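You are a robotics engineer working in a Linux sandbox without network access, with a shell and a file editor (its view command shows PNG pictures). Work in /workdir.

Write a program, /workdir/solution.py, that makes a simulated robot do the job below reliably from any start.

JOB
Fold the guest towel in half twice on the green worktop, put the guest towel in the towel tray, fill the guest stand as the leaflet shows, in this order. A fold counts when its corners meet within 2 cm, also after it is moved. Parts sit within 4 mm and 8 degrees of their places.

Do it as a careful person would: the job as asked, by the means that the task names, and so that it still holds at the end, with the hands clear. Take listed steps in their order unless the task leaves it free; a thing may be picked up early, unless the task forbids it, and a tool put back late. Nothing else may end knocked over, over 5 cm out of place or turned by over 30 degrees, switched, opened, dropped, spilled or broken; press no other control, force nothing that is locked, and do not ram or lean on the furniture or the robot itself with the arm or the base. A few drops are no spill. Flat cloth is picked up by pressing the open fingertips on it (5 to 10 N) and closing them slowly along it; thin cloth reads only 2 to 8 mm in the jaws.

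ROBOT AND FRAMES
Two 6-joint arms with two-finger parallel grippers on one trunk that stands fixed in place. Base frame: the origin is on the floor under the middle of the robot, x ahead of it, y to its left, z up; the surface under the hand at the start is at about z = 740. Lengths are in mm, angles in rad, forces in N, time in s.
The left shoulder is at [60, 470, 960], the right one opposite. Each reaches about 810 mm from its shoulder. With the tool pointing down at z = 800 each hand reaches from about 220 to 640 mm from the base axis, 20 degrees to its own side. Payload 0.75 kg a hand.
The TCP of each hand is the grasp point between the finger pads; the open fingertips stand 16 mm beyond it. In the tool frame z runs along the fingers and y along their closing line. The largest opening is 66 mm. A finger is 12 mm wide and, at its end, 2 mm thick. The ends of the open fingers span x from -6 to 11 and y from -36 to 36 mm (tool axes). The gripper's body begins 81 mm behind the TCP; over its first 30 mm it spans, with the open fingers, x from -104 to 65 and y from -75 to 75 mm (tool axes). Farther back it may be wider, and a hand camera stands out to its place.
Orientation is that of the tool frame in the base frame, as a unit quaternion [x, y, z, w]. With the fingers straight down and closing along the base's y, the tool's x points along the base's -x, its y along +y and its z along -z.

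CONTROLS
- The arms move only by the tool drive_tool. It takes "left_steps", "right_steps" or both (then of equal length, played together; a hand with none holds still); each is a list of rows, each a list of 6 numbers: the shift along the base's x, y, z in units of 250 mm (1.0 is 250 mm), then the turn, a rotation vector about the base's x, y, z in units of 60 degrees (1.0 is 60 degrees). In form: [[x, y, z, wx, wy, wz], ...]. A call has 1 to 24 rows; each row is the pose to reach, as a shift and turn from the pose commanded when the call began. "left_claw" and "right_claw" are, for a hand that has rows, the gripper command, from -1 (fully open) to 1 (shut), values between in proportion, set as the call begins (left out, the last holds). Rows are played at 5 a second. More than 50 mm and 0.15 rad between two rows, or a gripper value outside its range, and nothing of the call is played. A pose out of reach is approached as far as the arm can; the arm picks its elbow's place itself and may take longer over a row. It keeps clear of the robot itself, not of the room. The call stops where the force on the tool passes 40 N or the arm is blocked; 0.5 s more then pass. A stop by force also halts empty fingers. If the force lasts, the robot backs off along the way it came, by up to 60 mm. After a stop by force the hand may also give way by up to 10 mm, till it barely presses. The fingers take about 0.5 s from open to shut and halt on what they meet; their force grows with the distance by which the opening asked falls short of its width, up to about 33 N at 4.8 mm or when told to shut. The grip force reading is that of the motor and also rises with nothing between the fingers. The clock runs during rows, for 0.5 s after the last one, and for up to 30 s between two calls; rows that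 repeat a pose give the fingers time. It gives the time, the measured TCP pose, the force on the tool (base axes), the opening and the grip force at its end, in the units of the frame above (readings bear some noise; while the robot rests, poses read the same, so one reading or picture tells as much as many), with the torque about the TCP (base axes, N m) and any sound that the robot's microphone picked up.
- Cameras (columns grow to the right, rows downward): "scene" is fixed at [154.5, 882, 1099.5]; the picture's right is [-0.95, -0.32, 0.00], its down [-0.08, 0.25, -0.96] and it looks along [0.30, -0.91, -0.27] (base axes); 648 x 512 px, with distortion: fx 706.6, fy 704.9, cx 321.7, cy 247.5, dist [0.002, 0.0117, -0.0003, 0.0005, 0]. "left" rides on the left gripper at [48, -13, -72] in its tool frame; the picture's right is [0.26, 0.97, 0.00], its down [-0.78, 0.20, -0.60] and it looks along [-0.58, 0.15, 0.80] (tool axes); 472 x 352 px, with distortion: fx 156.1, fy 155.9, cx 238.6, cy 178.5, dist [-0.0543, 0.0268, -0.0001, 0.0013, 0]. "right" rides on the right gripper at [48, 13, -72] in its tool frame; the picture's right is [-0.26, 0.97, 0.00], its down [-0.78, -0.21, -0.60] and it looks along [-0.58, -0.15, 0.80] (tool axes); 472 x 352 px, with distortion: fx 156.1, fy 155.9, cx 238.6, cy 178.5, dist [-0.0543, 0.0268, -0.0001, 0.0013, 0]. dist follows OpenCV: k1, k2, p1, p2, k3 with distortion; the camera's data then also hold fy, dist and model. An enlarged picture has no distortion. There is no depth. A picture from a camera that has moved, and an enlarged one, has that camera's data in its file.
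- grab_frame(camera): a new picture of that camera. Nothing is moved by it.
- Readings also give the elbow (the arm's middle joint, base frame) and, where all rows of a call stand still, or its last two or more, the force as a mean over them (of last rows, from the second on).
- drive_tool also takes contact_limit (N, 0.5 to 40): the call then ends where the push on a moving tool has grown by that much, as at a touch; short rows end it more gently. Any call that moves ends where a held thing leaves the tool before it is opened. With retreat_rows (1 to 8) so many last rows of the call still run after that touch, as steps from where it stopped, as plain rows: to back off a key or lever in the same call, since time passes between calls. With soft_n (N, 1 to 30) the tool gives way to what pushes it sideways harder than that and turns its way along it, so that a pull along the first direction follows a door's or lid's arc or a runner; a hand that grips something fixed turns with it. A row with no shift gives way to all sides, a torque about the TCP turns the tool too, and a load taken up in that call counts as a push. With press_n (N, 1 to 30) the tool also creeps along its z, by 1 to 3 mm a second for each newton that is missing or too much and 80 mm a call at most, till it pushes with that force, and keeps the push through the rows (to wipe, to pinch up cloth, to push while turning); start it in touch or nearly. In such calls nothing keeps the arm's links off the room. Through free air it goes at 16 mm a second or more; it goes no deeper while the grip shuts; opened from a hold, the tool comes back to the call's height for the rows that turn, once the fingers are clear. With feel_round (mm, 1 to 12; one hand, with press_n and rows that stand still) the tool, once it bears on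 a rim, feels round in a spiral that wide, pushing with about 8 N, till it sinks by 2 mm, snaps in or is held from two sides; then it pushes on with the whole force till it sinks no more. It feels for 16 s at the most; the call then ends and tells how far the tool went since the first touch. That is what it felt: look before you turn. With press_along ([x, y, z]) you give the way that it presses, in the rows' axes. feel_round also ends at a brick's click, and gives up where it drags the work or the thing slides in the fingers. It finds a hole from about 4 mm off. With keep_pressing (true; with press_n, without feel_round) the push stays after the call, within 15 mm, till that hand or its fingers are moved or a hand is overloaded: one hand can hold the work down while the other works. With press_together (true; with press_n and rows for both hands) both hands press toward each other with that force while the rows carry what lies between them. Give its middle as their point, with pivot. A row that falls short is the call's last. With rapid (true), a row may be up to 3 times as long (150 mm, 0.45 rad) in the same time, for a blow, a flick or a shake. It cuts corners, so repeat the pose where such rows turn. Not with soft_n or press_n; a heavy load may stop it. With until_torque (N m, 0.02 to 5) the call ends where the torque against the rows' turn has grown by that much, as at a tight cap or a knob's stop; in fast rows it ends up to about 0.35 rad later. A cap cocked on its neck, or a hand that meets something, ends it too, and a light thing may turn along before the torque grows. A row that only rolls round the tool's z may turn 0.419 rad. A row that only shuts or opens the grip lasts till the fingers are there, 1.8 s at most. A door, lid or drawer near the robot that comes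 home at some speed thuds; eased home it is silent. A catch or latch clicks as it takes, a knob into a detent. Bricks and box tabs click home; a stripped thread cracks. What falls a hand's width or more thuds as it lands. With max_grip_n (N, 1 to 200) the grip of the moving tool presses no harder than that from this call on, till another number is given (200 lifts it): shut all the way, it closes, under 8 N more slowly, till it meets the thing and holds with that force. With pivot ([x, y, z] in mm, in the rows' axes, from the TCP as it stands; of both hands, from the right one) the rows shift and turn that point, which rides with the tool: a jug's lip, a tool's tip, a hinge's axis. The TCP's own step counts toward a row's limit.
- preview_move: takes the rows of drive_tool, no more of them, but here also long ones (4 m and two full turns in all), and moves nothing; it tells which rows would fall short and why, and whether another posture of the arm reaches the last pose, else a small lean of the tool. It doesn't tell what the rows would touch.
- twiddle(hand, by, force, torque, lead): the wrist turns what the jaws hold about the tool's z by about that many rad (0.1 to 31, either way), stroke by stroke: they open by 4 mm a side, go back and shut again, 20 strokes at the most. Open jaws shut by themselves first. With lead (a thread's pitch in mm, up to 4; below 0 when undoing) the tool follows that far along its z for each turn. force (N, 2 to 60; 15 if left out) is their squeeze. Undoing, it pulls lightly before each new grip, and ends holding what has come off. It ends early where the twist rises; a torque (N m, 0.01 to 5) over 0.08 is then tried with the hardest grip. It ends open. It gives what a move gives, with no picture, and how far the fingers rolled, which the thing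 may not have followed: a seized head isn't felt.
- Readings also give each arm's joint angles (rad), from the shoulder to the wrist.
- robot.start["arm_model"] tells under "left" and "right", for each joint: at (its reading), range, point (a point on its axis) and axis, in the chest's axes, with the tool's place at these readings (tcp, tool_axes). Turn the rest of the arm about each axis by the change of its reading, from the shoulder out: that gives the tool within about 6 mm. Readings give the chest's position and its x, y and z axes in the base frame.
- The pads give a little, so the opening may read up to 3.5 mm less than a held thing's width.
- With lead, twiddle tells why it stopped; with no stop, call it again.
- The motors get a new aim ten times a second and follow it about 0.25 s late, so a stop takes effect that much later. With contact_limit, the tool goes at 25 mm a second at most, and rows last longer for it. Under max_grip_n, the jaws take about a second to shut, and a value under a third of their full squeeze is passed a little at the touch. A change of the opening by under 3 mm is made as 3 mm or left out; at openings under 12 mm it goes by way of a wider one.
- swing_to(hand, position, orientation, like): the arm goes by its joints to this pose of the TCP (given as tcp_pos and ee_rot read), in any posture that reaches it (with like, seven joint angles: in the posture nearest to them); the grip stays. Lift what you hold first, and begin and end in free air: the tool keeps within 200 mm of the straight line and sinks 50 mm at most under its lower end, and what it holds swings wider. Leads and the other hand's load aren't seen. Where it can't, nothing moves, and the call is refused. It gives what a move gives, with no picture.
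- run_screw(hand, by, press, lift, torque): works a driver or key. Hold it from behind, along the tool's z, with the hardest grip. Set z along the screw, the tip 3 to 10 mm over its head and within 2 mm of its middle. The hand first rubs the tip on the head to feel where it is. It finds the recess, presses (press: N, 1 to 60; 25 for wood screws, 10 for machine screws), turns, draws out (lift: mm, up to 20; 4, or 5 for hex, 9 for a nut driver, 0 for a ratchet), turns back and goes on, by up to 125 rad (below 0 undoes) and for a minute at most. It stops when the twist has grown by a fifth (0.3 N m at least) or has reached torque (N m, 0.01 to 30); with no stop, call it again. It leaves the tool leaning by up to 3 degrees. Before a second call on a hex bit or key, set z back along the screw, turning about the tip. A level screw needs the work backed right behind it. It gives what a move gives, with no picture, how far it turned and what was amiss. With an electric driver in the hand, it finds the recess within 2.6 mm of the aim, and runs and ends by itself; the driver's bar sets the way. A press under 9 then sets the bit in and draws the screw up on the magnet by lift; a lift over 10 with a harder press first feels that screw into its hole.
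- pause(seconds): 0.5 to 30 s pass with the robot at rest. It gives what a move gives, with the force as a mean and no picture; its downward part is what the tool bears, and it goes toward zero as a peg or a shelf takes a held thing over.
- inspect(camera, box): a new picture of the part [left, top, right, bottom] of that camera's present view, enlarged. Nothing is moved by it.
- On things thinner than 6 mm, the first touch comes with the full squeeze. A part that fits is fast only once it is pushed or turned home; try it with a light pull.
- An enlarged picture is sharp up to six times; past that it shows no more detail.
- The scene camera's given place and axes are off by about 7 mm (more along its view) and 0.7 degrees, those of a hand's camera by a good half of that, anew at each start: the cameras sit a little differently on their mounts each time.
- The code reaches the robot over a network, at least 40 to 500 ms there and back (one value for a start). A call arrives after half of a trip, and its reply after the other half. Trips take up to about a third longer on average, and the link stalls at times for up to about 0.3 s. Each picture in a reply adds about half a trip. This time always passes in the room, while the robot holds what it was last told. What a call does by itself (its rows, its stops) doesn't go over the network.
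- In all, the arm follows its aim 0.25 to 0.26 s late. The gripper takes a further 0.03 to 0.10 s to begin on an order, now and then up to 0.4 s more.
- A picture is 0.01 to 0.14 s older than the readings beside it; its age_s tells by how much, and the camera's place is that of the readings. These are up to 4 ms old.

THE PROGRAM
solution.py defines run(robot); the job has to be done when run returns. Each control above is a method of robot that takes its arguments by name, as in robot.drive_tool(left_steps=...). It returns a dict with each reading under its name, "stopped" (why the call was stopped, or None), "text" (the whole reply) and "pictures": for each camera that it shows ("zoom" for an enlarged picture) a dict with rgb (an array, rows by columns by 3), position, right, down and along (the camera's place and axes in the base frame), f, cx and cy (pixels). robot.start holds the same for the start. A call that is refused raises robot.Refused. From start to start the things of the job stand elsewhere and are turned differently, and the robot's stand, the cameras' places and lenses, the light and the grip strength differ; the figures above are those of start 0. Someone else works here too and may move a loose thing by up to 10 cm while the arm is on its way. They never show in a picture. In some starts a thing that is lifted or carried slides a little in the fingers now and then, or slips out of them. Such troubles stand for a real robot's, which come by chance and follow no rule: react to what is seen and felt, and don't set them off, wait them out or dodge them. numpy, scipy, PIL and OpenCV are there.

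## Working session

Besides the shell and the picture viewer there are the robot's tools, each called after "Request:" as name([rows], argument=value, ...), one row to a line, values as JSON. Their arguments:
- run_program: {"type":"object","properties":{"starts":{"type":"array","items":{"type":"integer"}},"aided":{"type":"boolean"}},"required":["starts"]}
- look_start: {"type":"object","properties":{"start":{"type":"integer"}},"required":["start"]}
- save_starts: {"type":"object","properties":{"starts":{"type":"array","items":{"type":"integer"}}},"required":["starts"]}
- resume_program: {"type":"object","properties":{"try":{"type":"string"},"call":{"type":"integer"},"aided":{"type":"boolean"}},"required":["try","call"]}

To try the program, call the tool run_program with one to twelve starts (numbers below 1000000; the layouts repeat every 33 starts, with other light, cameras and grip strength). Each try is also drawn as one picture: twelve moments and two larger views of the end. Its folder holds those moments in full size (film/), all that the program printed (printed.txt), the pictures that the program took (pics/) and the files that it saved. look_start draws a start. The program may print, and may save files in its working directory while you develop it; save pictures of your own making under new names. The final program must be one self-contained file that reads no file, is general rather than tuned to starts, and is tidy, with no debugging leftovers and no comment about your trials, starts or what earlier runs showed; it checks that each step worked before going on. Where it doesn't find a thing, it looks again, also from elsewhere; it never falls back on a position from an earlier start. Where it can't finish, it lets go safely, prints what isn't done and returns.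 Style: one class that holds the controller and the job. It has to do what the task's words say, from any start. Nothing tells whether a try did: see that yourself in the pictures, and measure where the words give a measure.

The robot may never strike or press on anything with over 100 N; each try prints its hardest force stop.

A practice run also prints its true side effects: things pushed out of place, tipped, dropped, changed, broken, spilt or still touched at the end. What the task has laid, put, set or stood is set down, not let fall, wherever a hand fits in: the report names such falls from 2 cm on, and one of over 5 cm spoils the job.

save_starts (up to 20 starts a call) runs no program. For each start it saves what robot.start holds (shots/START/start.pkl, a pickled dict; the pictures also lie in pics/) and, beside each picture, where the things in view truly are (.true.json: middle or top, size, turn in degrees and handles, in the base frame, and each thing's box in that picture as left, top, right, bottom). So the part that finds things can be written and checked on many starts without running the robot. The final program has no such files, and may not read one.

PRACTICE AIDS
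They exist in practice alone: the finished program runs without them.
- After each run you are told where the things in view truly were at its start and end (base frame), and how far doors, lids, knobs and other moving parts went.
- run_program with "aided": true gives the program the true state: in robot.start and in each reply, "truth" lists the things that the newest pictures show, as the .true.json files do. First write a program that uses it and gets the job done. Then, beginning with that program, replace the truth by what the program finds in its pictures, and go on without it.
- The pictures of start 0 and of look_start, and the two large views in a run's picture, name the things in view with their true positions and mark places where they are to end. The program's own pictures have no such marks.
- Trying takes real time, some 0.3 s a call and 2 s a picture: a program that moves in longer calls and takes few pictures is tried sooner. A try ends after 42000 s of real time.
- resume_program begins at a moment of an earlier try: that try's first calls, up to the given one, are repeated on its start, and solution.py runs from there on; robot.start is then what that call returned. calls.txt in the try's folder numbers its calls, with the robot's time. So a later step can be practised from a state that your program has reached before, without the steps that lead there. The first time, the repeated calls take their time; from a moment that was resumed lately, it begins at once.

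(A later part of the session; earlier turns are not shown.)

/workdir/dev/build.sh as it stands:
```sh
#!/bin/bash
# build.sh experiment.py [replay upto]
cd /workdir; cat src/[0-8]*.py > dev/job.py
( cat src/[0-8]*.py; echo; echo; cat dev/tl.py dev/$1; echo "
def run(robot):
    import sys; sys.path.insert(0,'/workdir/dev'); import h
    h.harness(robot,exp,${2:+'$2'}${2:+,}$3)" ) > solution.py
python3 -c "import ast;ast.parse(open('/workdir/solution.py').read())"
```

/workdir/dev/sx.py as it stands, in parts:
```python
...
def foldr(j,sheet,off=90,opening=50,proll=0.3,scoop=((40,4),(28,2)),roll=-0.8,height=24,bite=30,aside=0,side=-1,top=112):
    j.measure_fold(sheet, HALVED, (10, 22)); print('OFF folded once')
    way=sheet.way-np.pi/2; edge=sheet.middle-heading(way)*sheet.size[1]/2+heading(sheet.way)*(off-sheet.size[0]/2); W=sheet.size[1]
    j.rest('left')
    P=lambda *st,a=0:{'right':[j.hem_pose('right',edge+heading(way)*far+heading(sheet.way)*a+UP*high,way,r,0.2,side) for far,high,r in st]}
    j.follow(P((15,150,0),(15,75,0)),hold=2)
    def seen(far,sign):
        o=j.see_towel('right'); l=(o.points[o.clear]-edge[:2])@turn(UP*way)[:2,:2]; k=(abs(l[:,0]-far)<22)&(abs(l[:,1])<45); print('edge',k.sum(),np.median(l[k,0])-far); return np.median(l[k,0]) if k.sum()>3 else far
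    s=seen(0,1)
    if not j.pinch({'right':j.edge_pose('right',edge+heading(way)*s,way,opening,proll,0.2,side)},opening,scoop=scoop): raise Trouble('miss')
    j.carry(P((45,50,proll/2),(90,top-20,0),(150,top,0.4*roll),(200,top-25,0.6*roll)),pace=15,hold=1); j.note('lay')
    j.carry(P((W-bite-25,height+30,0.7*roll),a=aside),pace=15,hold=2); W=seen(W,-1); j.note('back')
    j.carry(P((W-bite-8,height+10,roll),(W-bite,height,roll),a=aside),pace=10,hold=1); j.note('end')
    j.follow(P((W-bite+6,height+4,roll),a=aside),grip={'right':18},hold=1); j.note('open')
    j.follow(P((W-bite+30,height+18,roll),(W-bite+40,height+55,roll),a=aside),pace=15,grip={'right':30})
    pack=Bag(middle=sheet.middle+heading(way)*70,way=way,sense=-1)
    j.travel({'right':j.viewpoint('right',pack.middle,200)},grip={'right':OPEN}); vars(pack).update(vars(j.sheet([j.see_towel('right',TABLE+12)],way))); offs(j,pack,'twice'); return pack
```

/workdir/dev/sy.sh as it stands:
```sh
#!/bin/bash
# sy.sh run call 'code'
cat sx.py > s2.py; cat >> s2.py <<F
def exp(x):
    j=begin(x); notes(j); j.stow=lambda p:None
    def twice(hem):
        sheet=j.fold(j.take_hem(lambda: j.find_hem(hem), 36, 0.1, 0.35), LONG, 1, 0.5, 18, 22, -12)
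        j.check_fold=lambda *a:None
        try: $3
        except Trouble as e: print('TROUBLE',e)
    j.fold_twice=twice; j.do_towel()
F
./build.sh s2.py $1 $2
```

```bash
cd /workdir; cat src/60_towel.py
```

```text
    # ------------------------------------------------------------------ making room

    def choose_bench(self):
        """Where and along which heading to fold: clear of what stays put, with all grips within reach."""
        centres = box_points(np.arange(380, 541, 8.0), np.arange(-260, 101, 8.0), TABLE)
        cloth = box_points(np.linspace(-120, 130, 11), np.linspace(-150, 150, 13), 5)
        options = []
        for way in np.arange(0.3, 1.01, 0.1):
            frame = turn(UP * way).T
            points = centres[:, None] + cloth @ frame
            margin = sample(self.ground.margin.astype(np.float32), to_cells(points)[..., ::-1])
            room = np.minimum(self.clearance(points, PARTS + ["towel"]), np.where(margin > 0, margin, -60)).min(1)
            merit = 40 * (1 - np.exp(-room / 25)) - 0.1 * length(centres - (430, -80, TABLE)) - 15 * abs(way - 0.6)
            for hand, place, heading_off in (("left", (-90, 118), 0), ("right", (-80, -118), 0),
                                             ("left", (90, 115), -np.pi / 2), ("right", (-85, 135), -np.pi / 2)):
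                rot = self.hem_axes(way + heading_off, SIDES[hand], 0.12, 0.38)
                for lift in (0, 30):
                    merit -= 30 * ~self.reaches(hand, centres + at(place, lift) @ frame - TIP * rot[:, 2], rot)
            options.append(Bag(middle=centres[merit.argmax()], way=way, merit=merit.max(), room=room[merit.argmax()]))
        return max(options, key=lambda option: option.merit)

    def out_of_the_way(self, points, thing, spare=15.0):
        """Whether the thing, at these points, is safe from the cloth and from the hands that fold it."""
        tall = thing.size[2] > 20
        local = np.abs((points - self.bench.middle) @ turn(UP * self.bench.way))[..., :2]
        gap = length(np.maximum(local - (110, 140), 0)) - (105 if tall else 55)
        swept = np.vstack([np.argwhere(self.ground.towel), to_cells(ring(0, 50, (0, HANGERS["left"][1]), (HANGERS["left"][0], 0)))])
        around = ndimage.distance_transform_edt(~paint(MAP_SHAPE, [swept[:, ::-1]])) * CELL
        cells = tuple(np.moveaxis(np.clip(to_cells(points).astype(int), 0, np.array(MAP_SHAPE) - 1), -1, 0))
        return np.minimum(gap, around[cells] - (45 if tall else 20)) > thing.size[1] + spare

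    def clear_bench(self):
        """Sets the parts aside that stand where the towel is to be handled, as far as there is room for them."""
        for _ in range(2 * len(PARTS)):
            worth = {thing.name: self.plan_detour(thing, self.out_of_the_way).worth + 0.1 * thing.size[2]
                     for thing in map(self.things.get, PARTS)
                     if thing.known and not self.out_of_the_way(self.place_of(thing)[0], thing, 0)}
            if max(worth.values(), default=-np.inf) == -np.inf:
                worth and print("LEFT STANDING", list(worth))  # DEBUG
                return
            thing = self.things[max(worth, key=worth.get)]
            self.bring(thing, lambda: self.out_of_the_way(self.place_of(thing)[0], thing, 0),
                       lambda: self.plan_parking(thing))

    def plan_parking(self, thing):
        plan = self.plan_detour(thing, self.out_of_the_way)
        return plan if plan.merit > -10 else self.plan_detour(thing)

    # ------------------------------------------------------------------ holding cloth

    @staticmethod
    def hem_axes(way, side, roll, tilt):
        """Fingers that close along a heading, the hand leaned back by `roll` and to its camera's side by `tilt`."""
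        return turn(np.cross(heading(way), UP) * roll) @ tool_axes(way - side * np.pi / 2, tilt)

    def hem_pose(self, hand, tips, way, roll=0.0, tilt=0.3, side=None):
        """The pose with the fingertips at a point, leaned otherwise where reach or the crossbeam ask for it."""
        for eased in np.arange(roll, roll - 0.7, -0.05):
            rot = self.hem_axes(way, side or SIDES[hand], eased, tilt)
            rot = self.within_reach(hand, tips - TIP * rot[:, 2], rot)[1]
            if self.reaches(hand, tips - TIP * rot[:, 2], rot, ARM_LENGTH):
                break
        return tips - TIP * rot[:, 2], rot

    def edge_pose(self, hand, edge, way, opening, roll, tilt, side=None):
        """The pose with one fingertip on the worktop just outside an edge and the other on the cloth."""
        tips = edge + heading(way) * (opening / 2 * np.cos(roll) - 5) + UP * opening / 2 * np.sin(roll)
        pos, rot = self.hem_pose(hand, tips, way, roll, tilt, side)
        return pos + UP * 6 * abs(rot[2, 0]), rot

    def top_pose(self, hand, point, yaws, opening):
        """The pose with both fingertips on the cloth, at the first of these yaws that can be had."""
        skip = ["towel"] + ["tray"] * int(self.inside_tray(point) > 45)
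        for yaw in yaws:
            for tilt in np.arange(0, 0.76, 0.04):
                rot = tool_axes(yaw, tilt)
                pos = at(point, TABLE + 6 * np.sin(tilt)) - TIP * rot[:, 2]
                if (self.reaches(hand, pos + np.outer((0, 40), UP), rot).all()
                        and self.hand_clearance(pos + 5 * UP, rot, opening, skip) > 0):
                    return pos, rot
        return None

    def holds_cloth(self, hand):
        return 0.5 < self.width(hand) < 25

    def pinch(self, poses, opening, hover=18, scoop=()):
        """Presses the fingertips down, shuts them and lifts. Lets go again unless every hand has cloth.

        For several layers the lower finger scoops along the worktop first, in stages of (opening, advance).
        """
        def above(*heights):
            return {hand: [(pos + UP * height, rot) for height in heights] for hand, (pos, rot) in poses.items()}

        self.follow(above(hover + 17, hover), grip=dict.fromkeys(poses, opening), hold=1, max_grip_n=FULL_GRIP)
        self.settle({hand: way[0] for hand, way in above(hover).items()}, 1.5)
        self.follow(above(hover / 3), pace=6, hold=1)
        self.stay(poses, 7, press_n=7, press_along=[0, 0, -1])
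        self.note("pressed", [(self.pose(h)[0] - poses[h][0]).round(1) for h in poses], pic=False)  # DEBUG
        for width, advance in scoop:
            shifts = {hand: advance * unit(at(rot[:, 1] * rot[2, 1], 0)) for hand, (_, rot) in poses.items()}
            self.stay(poses, 5, grip=width, shifts=shifts, press_n=7, press_along=[0, 0, -1])
        self.stay(poses, 3, grip=0, press_n=7, press_along=[0, 0, -1])
        try:
            self.carry(above(35), pace=15, hold=1)
            self.note("pinched")  # DEBUG
            return True
        except Trouble:
            self.note("missed")  # DEBUG
            self.follow(above(8), pace=15)
            self.stay(poses, 2, grip=opening + 6)
            self.follow(above(50))
            return False

    def carry(self, paths, **options):
        self.follow(paths, **options)
        if not all(map(self.holds_cloth, paths)):
            raise Trouble("the towel slipped out")

    def abreast(self, hem, span, *stages, aside=0.0):
        """Paths for the two hands side by side. A stage is (ahead of the hem, above the worktop, roll)."""
        ahead, left = heading(hem.way), heading(hem.way + np.pi / 2)
        return {hand: [self.hem_pose(hand, hem.middle + left * (side * span / 2 + aside) + ahead * far + UP * high, hem.way, roll)
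                       for far, high, roll in stages] for hand, side in SIDES.items()}

    def bench_line(self, ahead, left=0.0):
        return Bag(middle=self.bench.middle + turn(UP * self.bench.way) @ (ahead, left, 0), way=self.bench.way)

    def let_towel_down(self):
        """Lays down what the hands still hold, drawn out so that its lower end lies free, and opens them."""
        holders = [hand for hand in HANDS if self.holds_cloth(hand)]
        self.rest(*[hand for hand in HANDS if hand not in holders])
        poses = {hand: self.pose(hand) for hand in holders}
        if len(holders) == 1 and poses[holders[0]][0][2] > TABLE + 70:
            hand = holders[0]
            points = [self.bench_line(far).middle + UP * high for far, high in ((-120, 500), (-90, 380), (130, 150), (90, 60))]
            self.follow({hand: [self.within_reach(hand, p, tool_axes(self.outward(hand, p))) for p in points]}, pace=25)
        elif holders:
            self.follow({hand: [self.within_reach(hand, at(pos, min(pos[2], TABLE + 70)), tool_axes(bearing(rot[:, 1]) - np.pi / 2, 0.35))]
                         for hand, (pos, rot) in poses.items()})
        if holders:
            self.stay(holders, 2, grip=OPEN)
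        self.rest(*HANDS)

    # ------------------------------------------------------------------ opening the towel out

    def heap_end(self, earlier=None):
        """The towel's middle, and a pose to pinch it just inside the end that sticks out most and that the right hand gets at."""
        points = MAP_POINTS[self.ground.towel]
        if not len(points):
            raise Trouble("the towel isn't to be seen")
        middle = at(points.mean(0), TABLE)
        worth = length(points - middle[:2] + (25, 0)) + (0 if earlier is None else 25 * (length(points - earlier[:2]) < 40))
        for _ in range(8):
            tip = at(points[worth.argmax()], TABLE)
            inward = unit(at(points[length(points - tip[:2]) < 80].mean(0), TABLE) - tip)
            pose = self.top_pose("right", tip + 45 * inward, self.outward("right", tip) + np.array([0, 0.6, -0.6]), 56)
            if pose:
                return Bag(middle=middle, tip=tip, inward=inward, pose=pose)
            worth[length(points - tip[:2]) < 60] = 0
        raise Trouble("the towel is out of reach")

    def take_heap(self):
        """The right hand takes the towel, however it lies, by one of its ends. Returns the towel's middle."""
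        self.rest("left")
        for attempt in range(6):
            end = self.heap_end()
            self.travel({"right": self.viewpoint("right", end.tip + 45 * end.inward, 130)}, grip={"right": OPEN})
            seen = self.see_towel("right", CLOTH + 4) is not None
            before, end = end, self.heap_end(end.tip)
            if not seen or length(end.tip - before.tip) > 25 + 40 * attempt:
                self.travel({"right": self.viewpoint("right", end.middle, 280)})
                self.see_towel("right", CLOTH + 4)
            elif self.pinch({"right": (end.pose[0] + end.inward * (0, 8, -6)[attempt % 3], end.pose[1])}, 56, 26):
                return end.middle
        raise Trouble("the fingers don't get hold of the towel")

    def hang_up(self, middle):
        """The right hand lifts the towel over its middle, so that it sweeps over nothing, till it hangs free."""
        pos, hanger = self.pose("right")[0], HANGERS["right"]
        points = pos + 55 * UP, at(middle, TABLE + 260), at((middle + hanger) / 2, TABLE + 480), hanger
        self.carry({"right": [self.hanging_pose("right", point) for point in points]})

    def hanging_pose(self, hand, pos, tilt=0.3, twist=0.0):
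        return self.within_reach(hand, pos, tool_axes(self.outward(hand, pos) + twist, tilt))

    def take_lowest_point(self, hand):
        """Takes the lowest point of the hanging towel, from the side and from below. Returns how far down it was.

        After a miss the towel is turned, so that the fingers meet the faces of the corner and not its edges.
        """
        def pose(back, aside, up, tilt=1.5):
            return tip + turn(UP * way) @ (-back, aside * SIDES[hand], up), tool_axes(way, tilt)

        def sight(station, *region):
            self.follow({hand: [pose(*station)]}, hold=4, grip={hand: OPEN}, max_grip_n=FULL_GRIP)
            return self.lowest_ray(hand, *region)

        holder, way = OTHER[hand], -SIDES[hand] * np.pi / 2
        for attempt, twist in enumerate((0, 0.75, -0.75, 0.3, -0.3)):
            tip = at(HANGERS[holder], TABLE + 230)
            self.follow({hand: [pose(210, 30, 30, 1.5 if attempt else 0.8)]}, grip={hand: OPEN}, pace=40)
            if attempt:
                self.carry({holder: [self.hanging_pose(holder, self.pose(holder)[0], 1.5, twist)]}, hold=4)
            for _ in range(5):
                origin, ray = sight((170, -35, 15), self.pose(holder)[0], 380, 140)
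                point = origin + ray * 242 / length(ray[:2])
                if point[2] < tip[2] + 55:
                    break
                lower = self.pose(holder)[0] - UP * min(point[2] - tip[2], 110)
                self.carry({holder: [self.hanging_pose(holder, lower, 1.5 if attempt else 0.8, twist)]})
            tip, information = point, 0.15 * np.eye(3) - 0.145 * np.outer(ray, ray)
            pull = information @ tip
            for station in ((100, -85, 32), (80, 0, 32), (55, -5, 10)):
                if abs(tip[2] - TABLE - 240) > 100 or length((tip - HANGERS[holder])[:2]) > 150:
                    raise Trouble("the towel's lowest point isn't to be made out")
                origin, ray = sight(station, tip + 60 * UP, 50, 65)
                across = np.eye(3) - np.outer(ray, ray)
                information, pull = information + across, pull + across @ origin
                tip += np.clip(np.linalg.solve(information, pull) - tip, -70, 70)
                self.note("tip", tip, pic=None)  # DEBUG
            self.follow({hand: [pose(45, 0, -16), pose(0, 0, -16), pose(-2 * attempt, 0, 12 + 2 * attempt)]}, pace=15, hold=1)
            self.stay([hand], 3, grip=0)
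            self.note("took", length(self.pose(holder)[0] - self.pose(hand)[0]))  # DEBUG
            if not self.holds_cloth(holder):
                raise Trouble("the towel slipped out")
            if self.holds_cloth(hand):
                return length(self.pose(holder)[0] - self.pose(hand)[0])
        raise Trouble("the fingers miss the hanging towel")

    def draw_apart(self, low, goal, toward, slope, axes):
        """Takes the lower hand to a goal while the upper one swings down round it by `slope`, toward a heading."""
        poses = {hand: self.pose(hand) for hand in (low, OTHER[low])}
        reach = max(length(poses["left"][0] - poses["right"][0]) - 10, 85)
        paths = {hand: [] for hand in poses}
        for part in np.linspace(0.2, 1, 5):
            first = poses[low][0] + (goal - poses[low][0]) * part
            second = first + (heading(toward) * np.sin(slope * part) + UP * np.cos(slope * part)) * reach
            for (hand, (_, rot)), pos in zip(poses.items(), (first, second)):
                paths[hand].append(self.within_reach(hand, pos, turn(rotvec(axes[hand] @ rot.T) * part) @ rot))
        self.carry(paths, hold=3)

    def take_diagonal(self):
        """Passes the towel from hand to hand by its lowest point till it hangs at full length, by opposite corners.

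        Returns the lower hand and the length of cloth between the hands.
        """
        for passes, hand in enumerate(HANDS * 5):
            drop = self.take_lowest_point(hand)
            if drop > 395 and max(map(self.width, HANDS)) < 5:
                return hand, max(drop, 440 if passes else 0)
            side, holder = SIDES[hand], OTHER[hand]
            self.draw_apart(hand, HANGERS[hand], -side * np.pi / 2, 2.3,
                            {hand: tool_axes(-side * 1.05, 1.2), holder: tool_axes(side * 1.3, 0.9)})
            self.stay([holder], 3, grip=OPEN)
            self.note("passed")  # DEBUG
        raise Trouble("the towel doesn't fall open")

    def lay_diagonal(self, low, reach):
        """Draws the towel over the worktop by its diagonal, which lays the two free corners out. The right hand lets go."""
        def place(hand, far, high):
            return self.bench.middle + ahead * far + UP * high + right * ((hand == "right") * reach - 205)

        way = self.bench.way / 2
        ahead, right = heading(way), heading(way - np.pi / 2)
        axes = {"left": tool_axes(way - np.pi / 2, 0.6), "right": tool_axes(way + 1.1, 0.4)}
        self.draw_apart(low, place(low, -135, 320), way - SIDES[low] * np.pi / 2, np.pi / 2, axes)
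        self.carry({hand: [self.within_reach(hand, place(hand, *stage), axes[hand])
                           for stage in ((-130, 265), (-45, 215), (15, 155), (75, 90))] for hand in HANDS}, hold=1, pace=20)
        self.move("right", place("right", 75, 60) - 25 * right, hold=1)
        self.stay(["right"], 2, grip=OPEN)

    def take_free_corner(self):
        """The right hand takes the flat corner nearest to the one in the left hand. Returns how far apart they lay."""
        way, held = self.bench.way / 2, self.pose("left")[0]
        for attempt in range(3):
            view = self.viewpoint("right", held + turn(UP * way) @ (-150, -140, 0), 200, way + 0.3 + 0.3 * attempt)
            self.travel({"right": view}, grip={"right": OPEN})
            corners = self.flat_corners(self.see_towel("right"))
            self.note("crown", [(int(length(c.tip - held)), round(c.flaw, 1)) for c in corners])  # DEBUG
            corners = [one for one in corners if 180 < length(one.tip - held) < LONG and one.flaw < 5
                       and one.inward @ heading(way) > 0.5]
            if corners:
                corner = min(corners, key=lambda one: length(one.tip - held))
                across = bearing(corner.inward) - np.pi / 4
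                pose = self.edge_pose("right", corner.tip + INSET * heading(across + np.pi / 2), across, 40, 0.1, 0.35)
                if self.pinch({"right": pose}, 40):
                    return length(corner.tip - held)
        raise Trouble("no second corner is to be had")

    def spread_out(self):
        """Hangs the towel by the two corners and lays its lower half out flat."""
        line, span = self.bench_line(-110), 228
        rising = self.abreast(line, span, (130, 200, 0), (-70, 425, 0))
        rising["right"][0] = self.abreast(line, 90, (20, 180, 0))["right"][0]
        self.carry(rising, hold=4)
        self.note("edge")  # DEBUG
        stages = (-70, 405, 0), (25, 367, 0), (110, 320, 0), (215, 170, 0), (225, 90, 0), (210, 35, 0)
        self.carry(self.abreast(line, span, *stages), pace=20, hold=1)
        self.stay(HANDS, 2, grip=50)
        self.follow(self.abreast(line, span, (190, 100, 0)))

    def open_out(self):
        """Gets the towel to lie with one short hem flat. Returns where that should be."""
        middle = self.take_heap()
        for _ in range(3):
            self.hang_up(middle)
            self.lay_diagonal(*self.take_diagonal())
            if self.take_free_corner() < SHORT + 10:
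                self.spread_out()
                return Bag(**vars(self.bench_line(-90)), width=SHORT)
            self.stay(["left"], 2, grip=OPEN)
            self.rest("left")
            middle = self.bench.middle
        raise Trouble("the towel doesn't open out")

    # ------------------------------------------------------------------ folding

    def look_down(self, middle, way):
        """Both hands' outlines of the towel, from its two sides."""
        self.follow(self.abreast(Bag(middle=middle, way=way), 230, (0, 190, 0)), hold=2, grip=dict.fromkeys(HANDS, OPEN))
        return [self.see_towel(hand) for hand in HANDS]

    def find_hem(self, hem):
        """The pair of clean corners, a hem's width apart, that is most like the hem expected."""
        outlines = self.look_down(hem.middle + 40 * heading(hem.way), hem.way)
        corners = [corner for outline in outlines for corner in self.flat_corners(outline)]
        self.note("dump", [(c.tip[:2].astype(int).tolist(), round(c.flaw, 1)) for c in corners])  # DEBUG
        options = []
        for left in corners:
            for right in corners:
                found = self.hem_between(left.tip, right.tip)
                skew = max(abs(wrap(bearing(one.inward) - found.way + side * np.pi / 4)) for one, side in ((left, 1), (right, -1)))
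                if abs(found.width - hem.width) < 18 and abs(wrap(found.way - hem.way)) < 0.7 and skew < 0.3:
                    options.append((left.flaw + right.flaw, found))
        if not options:
            raise Trouble("the towel's hem doesn't lie flat")
        return min(options, key=lambda option: option[0])[1]

    def take_hem(self, find, opening, roll, tilt, scoop=()):
        """Both hands take the hem that `find` gives, each close to a corner."""
        for _ in range(5):
            hem = find()
            span = hem.width - 2 * INSET
            self.follow(self.abreast(hem, max(span, 200), (15, 150, 0)))
            self.follow(self.abreast(hem, span + 20, (15, 75, 0)), hold=2, grip=dict.fromkeys(HANDS, opening))
            hem = self.see_hem(hem, 22)
            if hem is not None:
                to_left = heading(hem.way + np.pi / 2) * (hem.width / 2 - INSET)
                if self.pinch({hand: self.edge_pose(hand, hem.middle + side * to_left, hem.way, opening, roll, tilt)
                               for hand, side in SIDES.items()}, opening, scoop=scoop):
                    return hem
        raise Trouble("the fingers don't get hold of the hem")

    def fold(self, hem, size, sense, roll, height, bite, aside=0.0):
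        """Hangs the cloth by the hem, lays its lower half down and brings the hem back over to the lower corners.

        With sense 1 the crease ends up on the far side, with -1 on the near side.
        """
        def lead(*stages, aside=0.0, **options):
            self.carry(self.abreast(foot, span, *[(sense * far, high, lean) for far, high, lean in stages], aside=aside), **options)

        span, hang, half = hem.width - 2 * INSET, size - bite, size / 2
        foot = Bag(**vars(self.bench_line(-sense * half / 2)), width=hem.width)
        self.carry(self.abreast(hem, span, (half / 2, 0.55 * hang, 0), (half / 2, hang + 20, 0)))
        lead((-70, hang + 20, 0), aside=-10 * sense, hold=5, pace=25)
        self.note("hang")  # DEBUG
        lead((30, hang - 14, 0), (0.6 * half, hang - 0.28 * half, 0), (half + 45, hang - half - 12, 0),
             (0.8 * half, 0.6 * half, 0.2 * roll), pace=20)
        for attempt in range(3):
            lead((bite + 55 + 20 * attempt, 65 + 10 * attempt, 0.6 * roll), pace=15, hold=2)
            found = self.see_hem(foot, 60, sense)
            if found is not None:
                break
            foot.middle = foot.middle + 20 * sense * heading(foot.way)
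        else:
            raise Trouble("the lower corners don't lie flat")
        foot = found
        lead((bite + 14, height + 18, roll), aside=aside, pace=15, hold=2)
        foot = self.see_hem(foot, 25, sense) or foot
        lead((bite, height, roll), aside=aside, pace=10, hold=1)
        self.note("end")  # DEBUG
        self.stay(HANDS, 2, grip=44)
        self.follow(self.abreast(foot, span + 10, (sense * (bite - 15), height + 12, roll),
                                 (sense * (bite - 25), height + 50, roll), aside=aside), pace=20)
        return Bag(middle=foot.middle + heading(foot.way) * sense * half / 2, way=foot.way)

    @staticmethod
    def check_fold(sheet, size, slack):
        """A folded towel has its proper size and fills its rectangle only if its corners meet."""
        if (np.abs(sheet.size - size) > slack).any() or sheet.fill < 0.86:
            raise Trouble("the towel's corners don't meet")

    def measure_fold(self, sheet, size, slack):
        """Brings up to date where the folded towel lies, and checks the fold."""
        for _ in range(2):
            before = sheet.middle
            vars(sheet).update(vars(self.sheet(self.look_down(sheet.middle, sheet.way), sheet.way)))
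            if length(sheet.middle - before) < 35:
                break
        self.note("sheet", sheet)  # DEBUG
        self.check_fold(sheet, size, slack)

    def fold_twice(self, hem):
        """The first fold is laid a little aside, since the second shifts the inner layer against the outer one."""
        def left_edge():
            self.measure_fold(sheet, HALVED, (10, 22))
            way = sheet.way - np.pi / 2
            return Bag(middle=sheet.middle - heading(way) * sheet.size[1] / 2, way=way, width=sheet.size[0])

        sheet = self.fold(self.take_hem(lambda: self.find_hem(hem), 36, 0.1, 0.35), LONG, 1, 0.5, 18, 22, -12)
        return self.fold(self.take_hem(left_edge, 46, 0.15, 0.4), SHORT, -1, -0.2, 26, 38)

    # ------------------------------------------------------------------ the tray

    def take_pack(self, pack):
        """The right hand lifts the folded towel by the end where its corners meet."""
        for _ in range(4):
            self.measure_fold(pack, QUARTERED, (10, 10))
            way = pack.way + np.pi / 2
            edge = pack.middle - heading(way) * pack.size[1] / 2
            self.rest("left")
            self.follow(self.single_file(edge, way, (20, 110, 0)), hold=2)
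            seen = self.sheet([self.see_towel("right", TABLE + 12)], pack.way)
            self.note("close", pic=None)  # DEBUG
            if length(seen.middle - pack.middle) < 15 and self.pinch({"right": self.edge_pose("right", edge, way, 50, 0.25, 0.0, 1)}, 50, 28):
                return self.carry(self.single_file(edge, way, (30, 50, 0.25), (80, 120, 0), (120, 225, 0)), pace=20, hold=2)
        raise Trouble("the fingers don't get hold of the folded towel")

    def single_file(self, origin, way, *stages):
        """A path for the right hand alone. A stage is (ahead of the origin, above it, roll)."""
        return {"right": [self.hem_pose("right", origin + heading(way) * far + UP * high, way, roll, 0.0, 1)
                          for far, high, roll in stages]}

    def inside_tray(self, points):
        """How far these points are inside the tray's walls."""
        pos, rot = self.place_of(self.things["tray"])
        return (TRAY_INSIDE - np.abs((points[..., :2] - pos[:2]) @ rot[:2, :2])).min(-1)

    def stow(self, pack):
        """Draws the folded towel into the tray, and looks whether it lies inside and is still folded."""
        tray = self.things["tray"]
        self.take_pack(pack)
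        self.note("lift")  # DEBUG
        for _ in range(3):
            middle, rot = self.place_of(tray)
            way = bearing(rot[:, 1] * np.sign(rot[0, 1]))
            end = middle + heading(way) * (LONG / 4 + 12) + 4 * UP
            self.carry(self.single_file(end, way, (15, 225, 0)), pace=25, hold=4)
            self.look("right", ["tray"])
            self.note("over", self.place_of(tray)[0] - middle)  # DEBUG
            if length(self.place_of(tray)[0] - middle) < 8:
                break
        self.carry(self.single_file(end, way, (15, 178, 0), (-50, 148, 0.25), (-136, 60, 0.25), (-175, 22, 0.25)), pace=15, hold=2)
        self.stay(["right"], 2, grip=50)
        self.follow(self.single_file(end, way, (-183, 47, 0.25), (-190, 85, 0.25)), pace=20)
        self.travel({"right": self.viewpoint("right", middle, 240)}, grip={"right": OPEN})
        outline = self.see_towel("right", TABLE + 20)
        self.note("stowed", self.sheet([outline], way), self.inside_tray(outline.points).min())  # DEBUG
        self.check_fold(self.sheet([outline], way - np.pi / 2), QUARTERED, (12, 14))
        if self.inside_tray(outline.points).min() < -2:
            raise Trouble("the towel lies on the tray's rim")
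```

```bash
cd /workdir; cat src/40_cloth_vision.py src/30_survey.py dev/tl.py dev/so.sh dev/sv.sh dev/w3.py
```

```text
    # ------------------------------------------------------------------ seeing the towel

    def towel_outline(self, view, z=CLOTH):
        """The towel's outline at height z, anticlockwise in 2 mm steps, and where it is seen against something else."""
        mask = np.isin(view.labels, [LABEL[name] for name in ("orange", "red", "wood")])
        for thing in self.things.values():
            if thing.known and set(thing.colours) & {"red", "wood", "yellow"}:
                pos, rot = self.place_of(thing)
                if (pos - view.pos) @ view.rot[2] > 60:
                    mask &= ~grow(paint(mask.shape, [project(view, pos + piece @ rot.T) for piece in thing.pieces]), 2)
        cells = np.indices(MAP_SHAPE).transpose(1, 2, 0)
        seen = (np.dstack([from_cells(cells), np.full(MAP_SHAPE, z)]) - view.pos) @ view.rot.T
        pixels = np.clip(seen[..., :2] / np.maximum(seen[..., 2:], 1e-3) * view.focal + view.centre, -9, 9000)
        labels = sample(view.labels, pixels, outside=LABEL["hidden"])
        cover = sample(cv2.GaussianBlur(mask.astype(np.float32), (0, 0), 0.7), pixels, True)
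        patches, count = ndimage.label(cv2.morphologyEx((cover > 0.5).astype(np.uint8), cv2.MORPH_OPEN, np.ones((2, 2))))
        near = length(from_cells(cells) - view.pos[:2]) < 2.2 * (view.pos[2] - z)
        worth = ndimage.sum(near & (labels == LABEL["orange"]), patches, np.arange(count + 1)) * (np.arange(count + 1) > 0)
        if worth.max() * CELL ** 2 < 2500:
            return None
        patch = grow(patches == worth.argmax(), 2)
        fine = cv2.resize(cover * patch, None, fx=2, fy=2) > 0.5
        contours = cv2.findContours(fine.astype(np.uint8), cv2.RETR_EXTERNAL, cv2.CHAIN_APPROX_NONE)[0]
        points = from_cells(max(contours, key=len)[:, 0, ::-1] / 2 - 0.25)
        points = ndimage.gaussian_filter1d(points, 1.0, axis=0, mode="wrap")
        points = np.vstack([points, points[0]])
        way = np.r_[0, np.cumsum(length(np.diff(points, axis=0)))]
        points = np.stack([np.interp(np.arange(0, way[-1], 2.0), way, column) for column in points.T], 1)
        hidden = grow(labels == LABEL["hidden"], 3.5)
        clear = sample(hidden.astype(np.uint8), to_cells(points)[None, :, ::-1], outside=1)[0] == 0
        return Bag(points=points, clear=clear, mask=(cover > 0.5) & patch, hidden=hidden,
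                   shade=sample(view.tone[..., 2].astype(np.float32), pixels, True))

    @staticmethod
    def flat_corners(outline):
        """The outline's right-angled corners, best first. A low `flaw` means straight edges and even shade."""
        if outline is None:
            return []
        points, count = outline.points, len(outline.points)
        ahead, behind = (unit(np.roll(points, -k, 0) - points) for k in (14, -14))
        sharpness = (ahead * behind).sum(1) - 9 * (ahead[:, 0] * behind[:, 1] < ahead[:, 1] * behind[:, 0])
        corners = []
        for i in np.nonzero((sharpness == ndimage.maximum_filter1d(sharpness, 21, mode="wrap")) & (sharpness > -0.5))[0]:
            lines, bends = [], []
            for side in (1, -1):
                index = (i + side * np.arange(3, 23)) % count
                index = index[:np.argmin(np.r_[outline.clear[index], False])]
                if len(index) < 12:
                    break
                near = points[index]
                way = np.linalg.svd(near - near.mean(0))[2][0]
                way = way * np.sign(way @ (near[-1] - near[0]))
                lines.append((near.mean(0), way)), bends.append(np.std(near @ [-way[1], way[0]]))
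            if len(lines) < 2:
                continue
            (a, u), (b, v) = lines
            skew = abs(np.arcsin(np.clip(u @ v, -1, 1)))
            if skew > 0.6:
                continue
            tip = a + u * np.linalg.solve(np.c_[u, -v], b - a)[0]
            grid = np.stack(np.meshgrid(np.arange(5, 56, 2.0), np.arange(5, 56, 2.0)), -1).reshape(-1, 2)
            grid = grid[length(grid) < 62]
            cells = to_cells(tip + grid @ np.array([u, v]))[None, :, ::-1]
            free = sample(outline.hidden.astype(np.uint8), cells)[0] == 0
            shade = sample(cv2.GaussianBlur(outline.shade, (0, 0), 1.0), cells, True)[0][free]
            uneven = np.std(shade) if free.mean() > 0.5 else 0.1
            flaw = skew / 0.12 + max(bends) / 0.8 + uneven / 0.025 + length(tip - points[i]) / 4
            corners.append(Bag(tip=at(tip, TABLE), inward=unit(at(u + v, 0)), flaw=flaw))
        return sorted(corners, key=lambda corner: corner.flaw)

    @staticmethod
    def corner_near(outline, guess, edges, within):
        """The corner close to a guess whose edges run off in these two directions, or None."""
        if outline is None:
            return None
        local = (outline.points[outline.clear] - guess[:2]) @ edges[:, :2].T
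        near = local[length(local) < within + 15]
        if not len(near):
            return None
        tip = near[near.sum(1).argmin()].copy()
        for k in (0, 1, 0, 1):
            across, along = (local - tip).T[[k, 1 - k]]
            band = (along > 12) & (along < 36) & (np.abs(across) < 0.8 * along)
            if band.sum() < 4:
                return None
            tip[k] += np.median(across[band])
        return at(guess + tip @ edges, TABLE) if length(tip) < within else None

    def see_towel(self, hand, z=CLOTH):
        """Takes a picture, brings the map up to date with it and returns the towel's outline."""
        outline = self.towel_outline(self.look(hand, THINGS), z)
        if outline is not None:
            self.ground.towel = largest(outline.mask | self.ground.towel & outline.hidden)
        return outline

    def see_hem(self, hem, within, sense=1):
        """A hem found again, each corner by its hand, or None. With sense 1 the cloth lies beyond it, with -1 before it."""
        ahead, left = heading(hem.way), heading(hem.way + np.pi / 2)
        corners = [self.corner_near(self.see_towel(hand), hem.middle + left * side * hem.width / 2,
                                    np.array([ahead * sense, -left * side]), within) for hand, side in SIDES.items()]
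        self.note("back" if self.holds_cloth("left") else "hover", corners, pic=self.holds_cloth("left"))  # DEBUG
        if any(corner is None for corner in corners) or abs(length(corners[0] - corners[1]) - hem.width) > 16:
            return None
        return self.hem_between(*corners)

    @staticmethod
    def hem_between(left, right):
        return Bag(middle=(left + right) / 2, way=bearing(left - right) - np.pi / 2, width=length(left - right))

    def sheet(self, outlines, way):
        """The smallest rectangle round the towel as these outlines have it, its first axis close to a heading."""
        outlines = [outline for outline in outlines if outline is not None]
        if not outlines:
            raise Trouble("the towel isn't to be seen")
        mask = np.any([one.mask for one in outlines], 0) & np.all([one.mask | one.hidden for one in outlines], 0)
        points = MAP_POINTS[largest(ndimage.binary_opening(mask, np.ones((3, 3))))]
        if len(points) < 100:
            raise Trouble("the pictures of the towel disagree")
        middle, _, angle = cv2.minAreaRect(points.astype(np.float32))
        way += wrap(np.radians(angle) - way, np.pi / 2)
        size = np.ptp(points @ turn(UP * way)[:2, :2], axis=0)
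        return Bag(middle=at(middle, TABLE), way=way, size=size, fill=len(points) * CELL ** 2 / size.prod())

    def lowest_ray(self, hand, top, drop, within):
        """The camera's place, and its ray to the lowest point of the cloth that hangs under `top`."""
        view = self.picture(hand)
        warm = (view.tone[..., 0] > 0.5) & (view.tone[..., 1] < 0.1) & (view.tone[..., 2] > -2.6)
        patches, _ = ndimage.label(ndimage.binary_opening(warm, np.ones((3, 3))))
        plumb = top + box_points(np.linspace(-0.4, 0.4, 11) * within, (-20, 0, 20), -np.linspace(0, drop, 30))
        hits = sample(patches.astype(np.float32), project(view, plumb)[None])[0].astype(int)
        pixels = np.argwhere(patches == np.bincount(hits[hits > 0], minlength=1).argmax())[:, ::-1]
        rays = np.c_[(pixels - view.centre) / view.focal, np.ones(len(pixels))] @ view.rot
        points = rays * length((top - view.pos)[:2]) / length(rays[:, :2])[:, None]
        points = points[length((view.pos + points - top)[:, :2]) < within]
        if not hits.any() or len(points) < 30:
            raise Trouble("the hanging towel isn't to be seen")
        return view.pos, unit(points[np.argsort(points[:, 2])[:12]].mean(0))

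    # ------------------------------------------------------------------ looking round

    def calibrate_fingers(self):
        first = [self.develop(camera, picture) for camera, picture in self.robot.start["pictures"].items()]
        for attempt in range(3):
            sightings = {hand: [] for hand in HANDS}
            for opening in (OPEN, 16):
                if abs(self.width("left") - opening) > 3:
                    self.stay(HANDS, 2, grip=opening)
                for hand in HANDS:
                    x, y = next(view.centre for view in first if view.camera == hand)
                    sightings[hand].append((self.picture(hand, (x - 82, y - 68, x + 76, y + 50)), self.width(hand)))
            if all([self.find_mount(hand, sightings[hand]) for hand in HANDS]):
                return
            self.follow({hand: [(self.pose(hand)[0] + [35, 0, 10], None)] for hand in HANDS}, hold=2)

    def look_from(self, left, right):
        self.travel({hand: (np.array(pos, float), tool_axes(*angles)) for hand, (pos, *angles) in zip(HANDS, (left, right))},
                    grip={hand: OPEN for hand in HANDS if hand not in self.held})
        return [self.look(hand, THINGS) for hand in HANDS]

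    def viewpoint(self, hand, point, height, yaw=None):
        """A pose from which the hand's camera has a point on the worktop well in view."""
        yaw = self.outward(hand, point) if yaw is None else yaw
        for tilt in np.arange(-0.3, 0.9, 0.04):
            pos = at(point, TABLE + height) - heading(yaw) * ((height + 70) * np.tan(tilt + 0.25) - 48)
            if (tilt > 0 or pos[0] < 270) and self.reaches(hand, pos, tool_axes(yaw, tilt)):
                break
        return pos, tool_axes(yaw, tilt)

    def survey(self):
        """Looks over the worktop from several sides, which also calibrates the arms."""
        self.rest(*HANDS)
        views = [self.look(camera, THINGS) for camera in ("scene", *HANDS)]
        for stations in SURVEY:
            views += self.look_from(*stations)
        for stations in FURTHER_LOOKS:
            if not all(thing.known for thing in self.things.values()):
                views += self.look_from(*stations)
        if not self.things["stand"].known:
            raise Trouble("the stand isn't to be seen")
        self.map_ground(views)

    def search(self, thing):
        for stations in SURVEY[::-1] + FURTHER_LOOKS:
            if not thing.known:
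                self.look_from(*stations)
        if not thing.known:
            raise Trouble(f"the {thing.name} isn't to be seen")

    def map_ground(self, views):
        """Maps the worktop, and the heights of what has no model: the towel and the leaning leaflet."""
        green, orange = np.zeros((2, *MAP_SHAPE), bool)
        for view in views:
            above = self.from_above(self.aim(view))
            near = length(MAP_POINTS - view.pos[:2]) < 2.6 * (view.pos[2] - TABLE)
            green |= ndimage.binary_opening(near & (above == LABEL["green"]), np.ones((5, 5)))
            orange |= near & (above == LABEL["orange"])
        towel = largest(ndimage.binary_opening(orange & ~green, np.ones((7, 7))))
        bare = largest(green | grow(towel | self.footprints(), 6))
        worktop = paint(MAP_SHAPE, [np.argwhere(bare)[:, ::-1]])
        stand = self.place_of(self.things["stand"])[0]
        behind = (MAP_POINTS[..., 0] > stand[0]) & (np.abs(MAP_POINTS[..., 1] - stand[1]) < 400)
        leaflet = np.maximum.accumulate(ndimage.binary_opening(behind & ~bare, np.ones((12, 25))), axis=0)
        self.ground = Bag(margin=ndimage.distance_transform_edt(np.pad(worktop & ~leaflet, 1))[1:-1, 1:-1] * CELL,
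                          towel=towel, green=green,
                          leaflet=ndimage.maximum_filter(np.cumsum(leaflet, 0) * 2 * CELL, (13, 15)).clip(0, 270))

    def footprints(self):
        return paint(MAP_SHAPE, [to_cells(self.place_of(thing)[0] + thing.pieces[0] @ self.place_of(thing)[1].T)[:, ::-1]
                                 for thing in self.things.values() if thing.known])

    def clearance(self, points, skip=()):
        """How far these points are from the things, the leaflet and the towel."""
        cells = tuple(np.moveaxis(np.clip(to_cells(points).astype(int), 0, np.array(MAP_SHAPE) - 1), -1, 0))
        relief = np.maximum(self.ground.leaflet[cells], 0 if "towel" in skip else 55 * self.ground.towel[cells])
        gaps = np.where(relief > 0, 0.5 * (points[..., 2] - TABLE - relief), 999.0)
        for thing in self.things.values():
            if thing.known and thing.name not in skip:
                pos, rot = self.place_of(thing)
                local = np.abs((points - pos) @ rot)
                if thing.turns:
                    beyond = local - thing.size
                else:
                    beyond = np.stack([length(local[..., :2]), local[..., 2]], -1) - thing.size[1:]
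                gaps = np.minimum(gaps, length(np.maximum(beyond, 0)) + np.minimum(beyond.max(-1), 0))
        return gaps

    def hand_clearance(self, pos, rot, opening, skip=()):
        points = pos[..., None, :] + hand_shape(opening) @ np.swapaxes(rot, -1, -2)
        return np.minimum(self.clearance(points, skip).min(-1), points[..., FINGER_POINTS:, 2].min(-1) - TABLE - 4)
def truth(x,name):
    import h as H
    return x.truths.get(H.NAME.get(name,name),{})
def C(j): return j.F(j.robot.corners())
def intool(j,h,r=90):
    return {k:((c-j.pose(h)[0])@j.pose(h)[1]).round(0).tolist() for k,c in enumerate(C(j)) if length(c-j.pose(h)[0])<r}
def snap(j,tag,P=(380,-150,850),r=260,cams=()):
    x=j.robot; x.szoom(np.array(P),r)
    for c in cams: x.grab_frame(camera=c)
    print(x.tag(),tag,C(j).round(0).astype(int).tolist(),'L',j.pose('left')[0].round(0),j.width('left'),'R',j.pose('right')[0].round(0),j.width('right'))
def begin(x):
    import h as H
    j=Job(x); x.job=j; j.calibrate_fingers(); j.survey(); j.F=H.frame(j); return j
def variant():
    import os
    f='/workdir/dev/var.txt'; v=open(f).read().split()
    if os.getcwd().startswith('/workdir/runs'): open(f,'w').write(' '.join(v[1:]+v[:1]))
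    print('variant',v[0]); return eval('dict(%s)'%v[0])
def watch(j):
    x=j.robot; rl=j.release; fh=j.fit_held
    def release(h,p):
        n=j.held[h].thing.name
        try: rl(h,p)
        finally: T=truth(x,n); print('   true',len(x.log),T.get('foot_top_z',[0])[0],T.get('tilt',0))
    def fit(v,h):
        fh(v,h); print('   held',(h.debug[0]*[1,1,1,57,1]).round(1),h.debug[1],'%.2f %.2f'%h.debug[2:4],j.width(v.camera))
    j.release=release; j.fit_held=fit
def fmt(v):
    if isinstance(v,Bag): return '{'+' '.join(k[:3]+'='+fmt(w) for k,w in vars(v).items())+'}'
    if isinstance(v,(list,tuple)) or isinstance(v,np.ndarray) and v.ndim: return '['+','.join(map(fmt,v))+']'
    if isinstance(v,(float,np.floating)): return '%.0f'%v if abs(v)>=10 else '%.1f'%v if abs(v)>=1.5 else '%.2g'%round(v,2)
    return str(v)
def notes(j,V={}):
    x=j.robot; j.V=V
    def note(tag,*a,pic=True):
        if pic:
            x.szoom(j.bench.middle+UP*max(30,(max(j.pose(h)[0][2] for h in HANDS)-740)*0.6),270)
            if tag in('pinched','missed','took','end'): [x.grab_frame(camera=h) for h in HANDS if j.width(h)<30]
        B=lambda p:((np.array(p)-j.bench.middle)@turn(UP*j.bench.way)).round().astype(int)
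        if tag in('hover','back'): a=[[None if c is None else B(c)[:2] for c in a[0]]]
        if tag=='tip': c=C(j); a=[a[0]-c[c[:,2].argmin()],max(j.pose(h)[0][2] for h in HANDS)-a[0][2]]
        s=' '.join(map(fmt,a))
        if 'truth' in x.start and tag not in('pressed','tip'):
            s+=' '+(' '.join(h[0]+fmt(j.width(h))+str(intool(j,h,75)).replace('.0','').replace(' ','') for h in HANDS if j.width(h)<30) if tag in('pinched','missed','took') else 'C'+fmt(B(C(j))))
        print(len(x.log),'t%d'%j.state['clock'],tag,s)
    j.note=note
#!/bin/bash
for f in ../runs/0$1_*/out.txt; do sed -n '/OFF folded/,$p' $f | grep -v '^    \|^  File\| sheet \| lift \| shot ' | cut -c1-150; done | head -${2:-50}; date
#!/bin/bash
python3 -c "
from u import *
import re
L=[int(k) for k in re.findall(r'(\d+) t\d+ (?:$3)',open(rundir('$1')+'/out.txt').read()) if $2<int(k)]
many([('$1',L)$4],5,280)"
def exp(x):
    j=begin(x); notes(j); j.do_towel(); j.rest(*HANDS)
```

```bash
cd /workdir/dev; sed -i "s/j.note('back')/j.note('near')/" sx.py; ./sy.sh 37_2 298 'pack=foldr(j,sheet); shots(j,pack)'
```

```text
(no output)
```

Request:
resume_program(try="037_start2", call=298, aided=true)

```text
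start 2: the program ran to its end; ended at 483 s after 38 calls; force stops 0; side effects: none; picture: runs/049_start2/film.png
truly, at the start (base frame, mm): guest towel middle [461.0, -57.0, 763.0], its own corners [[373.0, -38.0, 743.0], [450.0, -124.0, 743.0], [573.0, -151.0, 743.0], [384.0, -25.0, 770.0]], 24% lying open; green worktop top [620.0, -25.0, 740.0], turned -95.0 degrees; cotton pot middle [507.0, 516.0, 761.0], turned -97.0 degrees; guest tumbler middle [439.0, 387.0, 776.0], turned 172.0 degrees; wrapped guest soap middle [489.0, 176.0, 754.0], turned -27.0 degrees; blue miniature middle [361.0, 386.0, 777.0], turned -118.0 degrees; yellow miniature middle [453.0, 458.0, 777.0], turned 13.0 degrees; red miniature middle [432.0, 164.0, 777.0], turned 4.0 degrees; purple miniature middle [371.0, 38.0, 777.0], turned -26.0 degrees; pot lid middle [351.0, 284.0, 747.0], turned 122.0 degrees; tumbler cover middle [325.0, 139.0, 747.0], turned -111.0 degrees; guest stand middle [586.0, 324.0, 751.0], turned -95.0 degrees
truly, at the end (base frame, mm): guest towel middle [511.0, -118.0, 754.0], its own corners [[476.0, -230.0, 743.0], [480.0, -213.0, 764.0], [483.0, -225.0, 760.0], [485.0, -234.0, 748.0]], 27% lying open; green worktop top [620.0, -25.0, 740.0], turned -95.0 degrees; towel tray top [550.0, -430.0, 744.0], turned -68.0 degrees; cotton pot middle [507.0, 516.0, 761.0], turned -97.0 degrees; guest tumbler middle [439.0, 387.0, 776.0], turned 172.0 degrees; wrapped guest soap middle [642.0, 492.0, 754.0], turned 85.0 degrees; blue miniature middle [361.0, 386.0, 777.0], turned -118.0 degrees; yellow miniature middle [453.0, 458.0, 777.0], turned 13.0 degrees; red miniature middle [430.0, 300.0, 777.0], turned 31.0 degrees; pot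 lid middle [351.0, 284.0, 747.0], turned 122.0 degrees; tumbler cover middle [318.0, 186.0, 747.0], turned -85.0 degrees; towel tray middle [550.0, -430.0, 752.0], turned -68.0 degrees; guest stand middle [586.0, 324.0, 751.0], turned -95.0 degrees
```

```bash
cd /workdir/dev; ./so.sh 49; ./sv.sh 49_2 298 'pinched|lay|near|end|open|OFF|shot'
```

```text
OFF folded once
edge 45 1.5997484772785382
310 t455 pressed [[-0.8,-2.0,-2.9]]
316 t462 pinched  r4.2{2:[74,9,-6]}
318 t466 lay  C[[-94,-132,3],[-72,-74,90],[-73,-99,79],[-89,-140,8]]
edge 19 -20.172662982296288
321 t468 near  C[[-94,-132,3],[-76,-116,38],[-84,-130,29],[-89,-140,8]]
324 t471 end  C[[-95,-132,3],[-74,-121,25],[-82,-133,20],[-89,-140,8]]
326 t472 open  C[[-94,-132,3],[-80,-121,24],[-85,-132,20],[-89,-140,8]]
330 t477 OFF twice e21 [[8,5],[0,9],[-12,13]] z [3,8,20,24] mean [-9.0,9.0] [152,197]
[336 t482 r235] end
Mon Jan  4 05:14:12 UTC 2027
```

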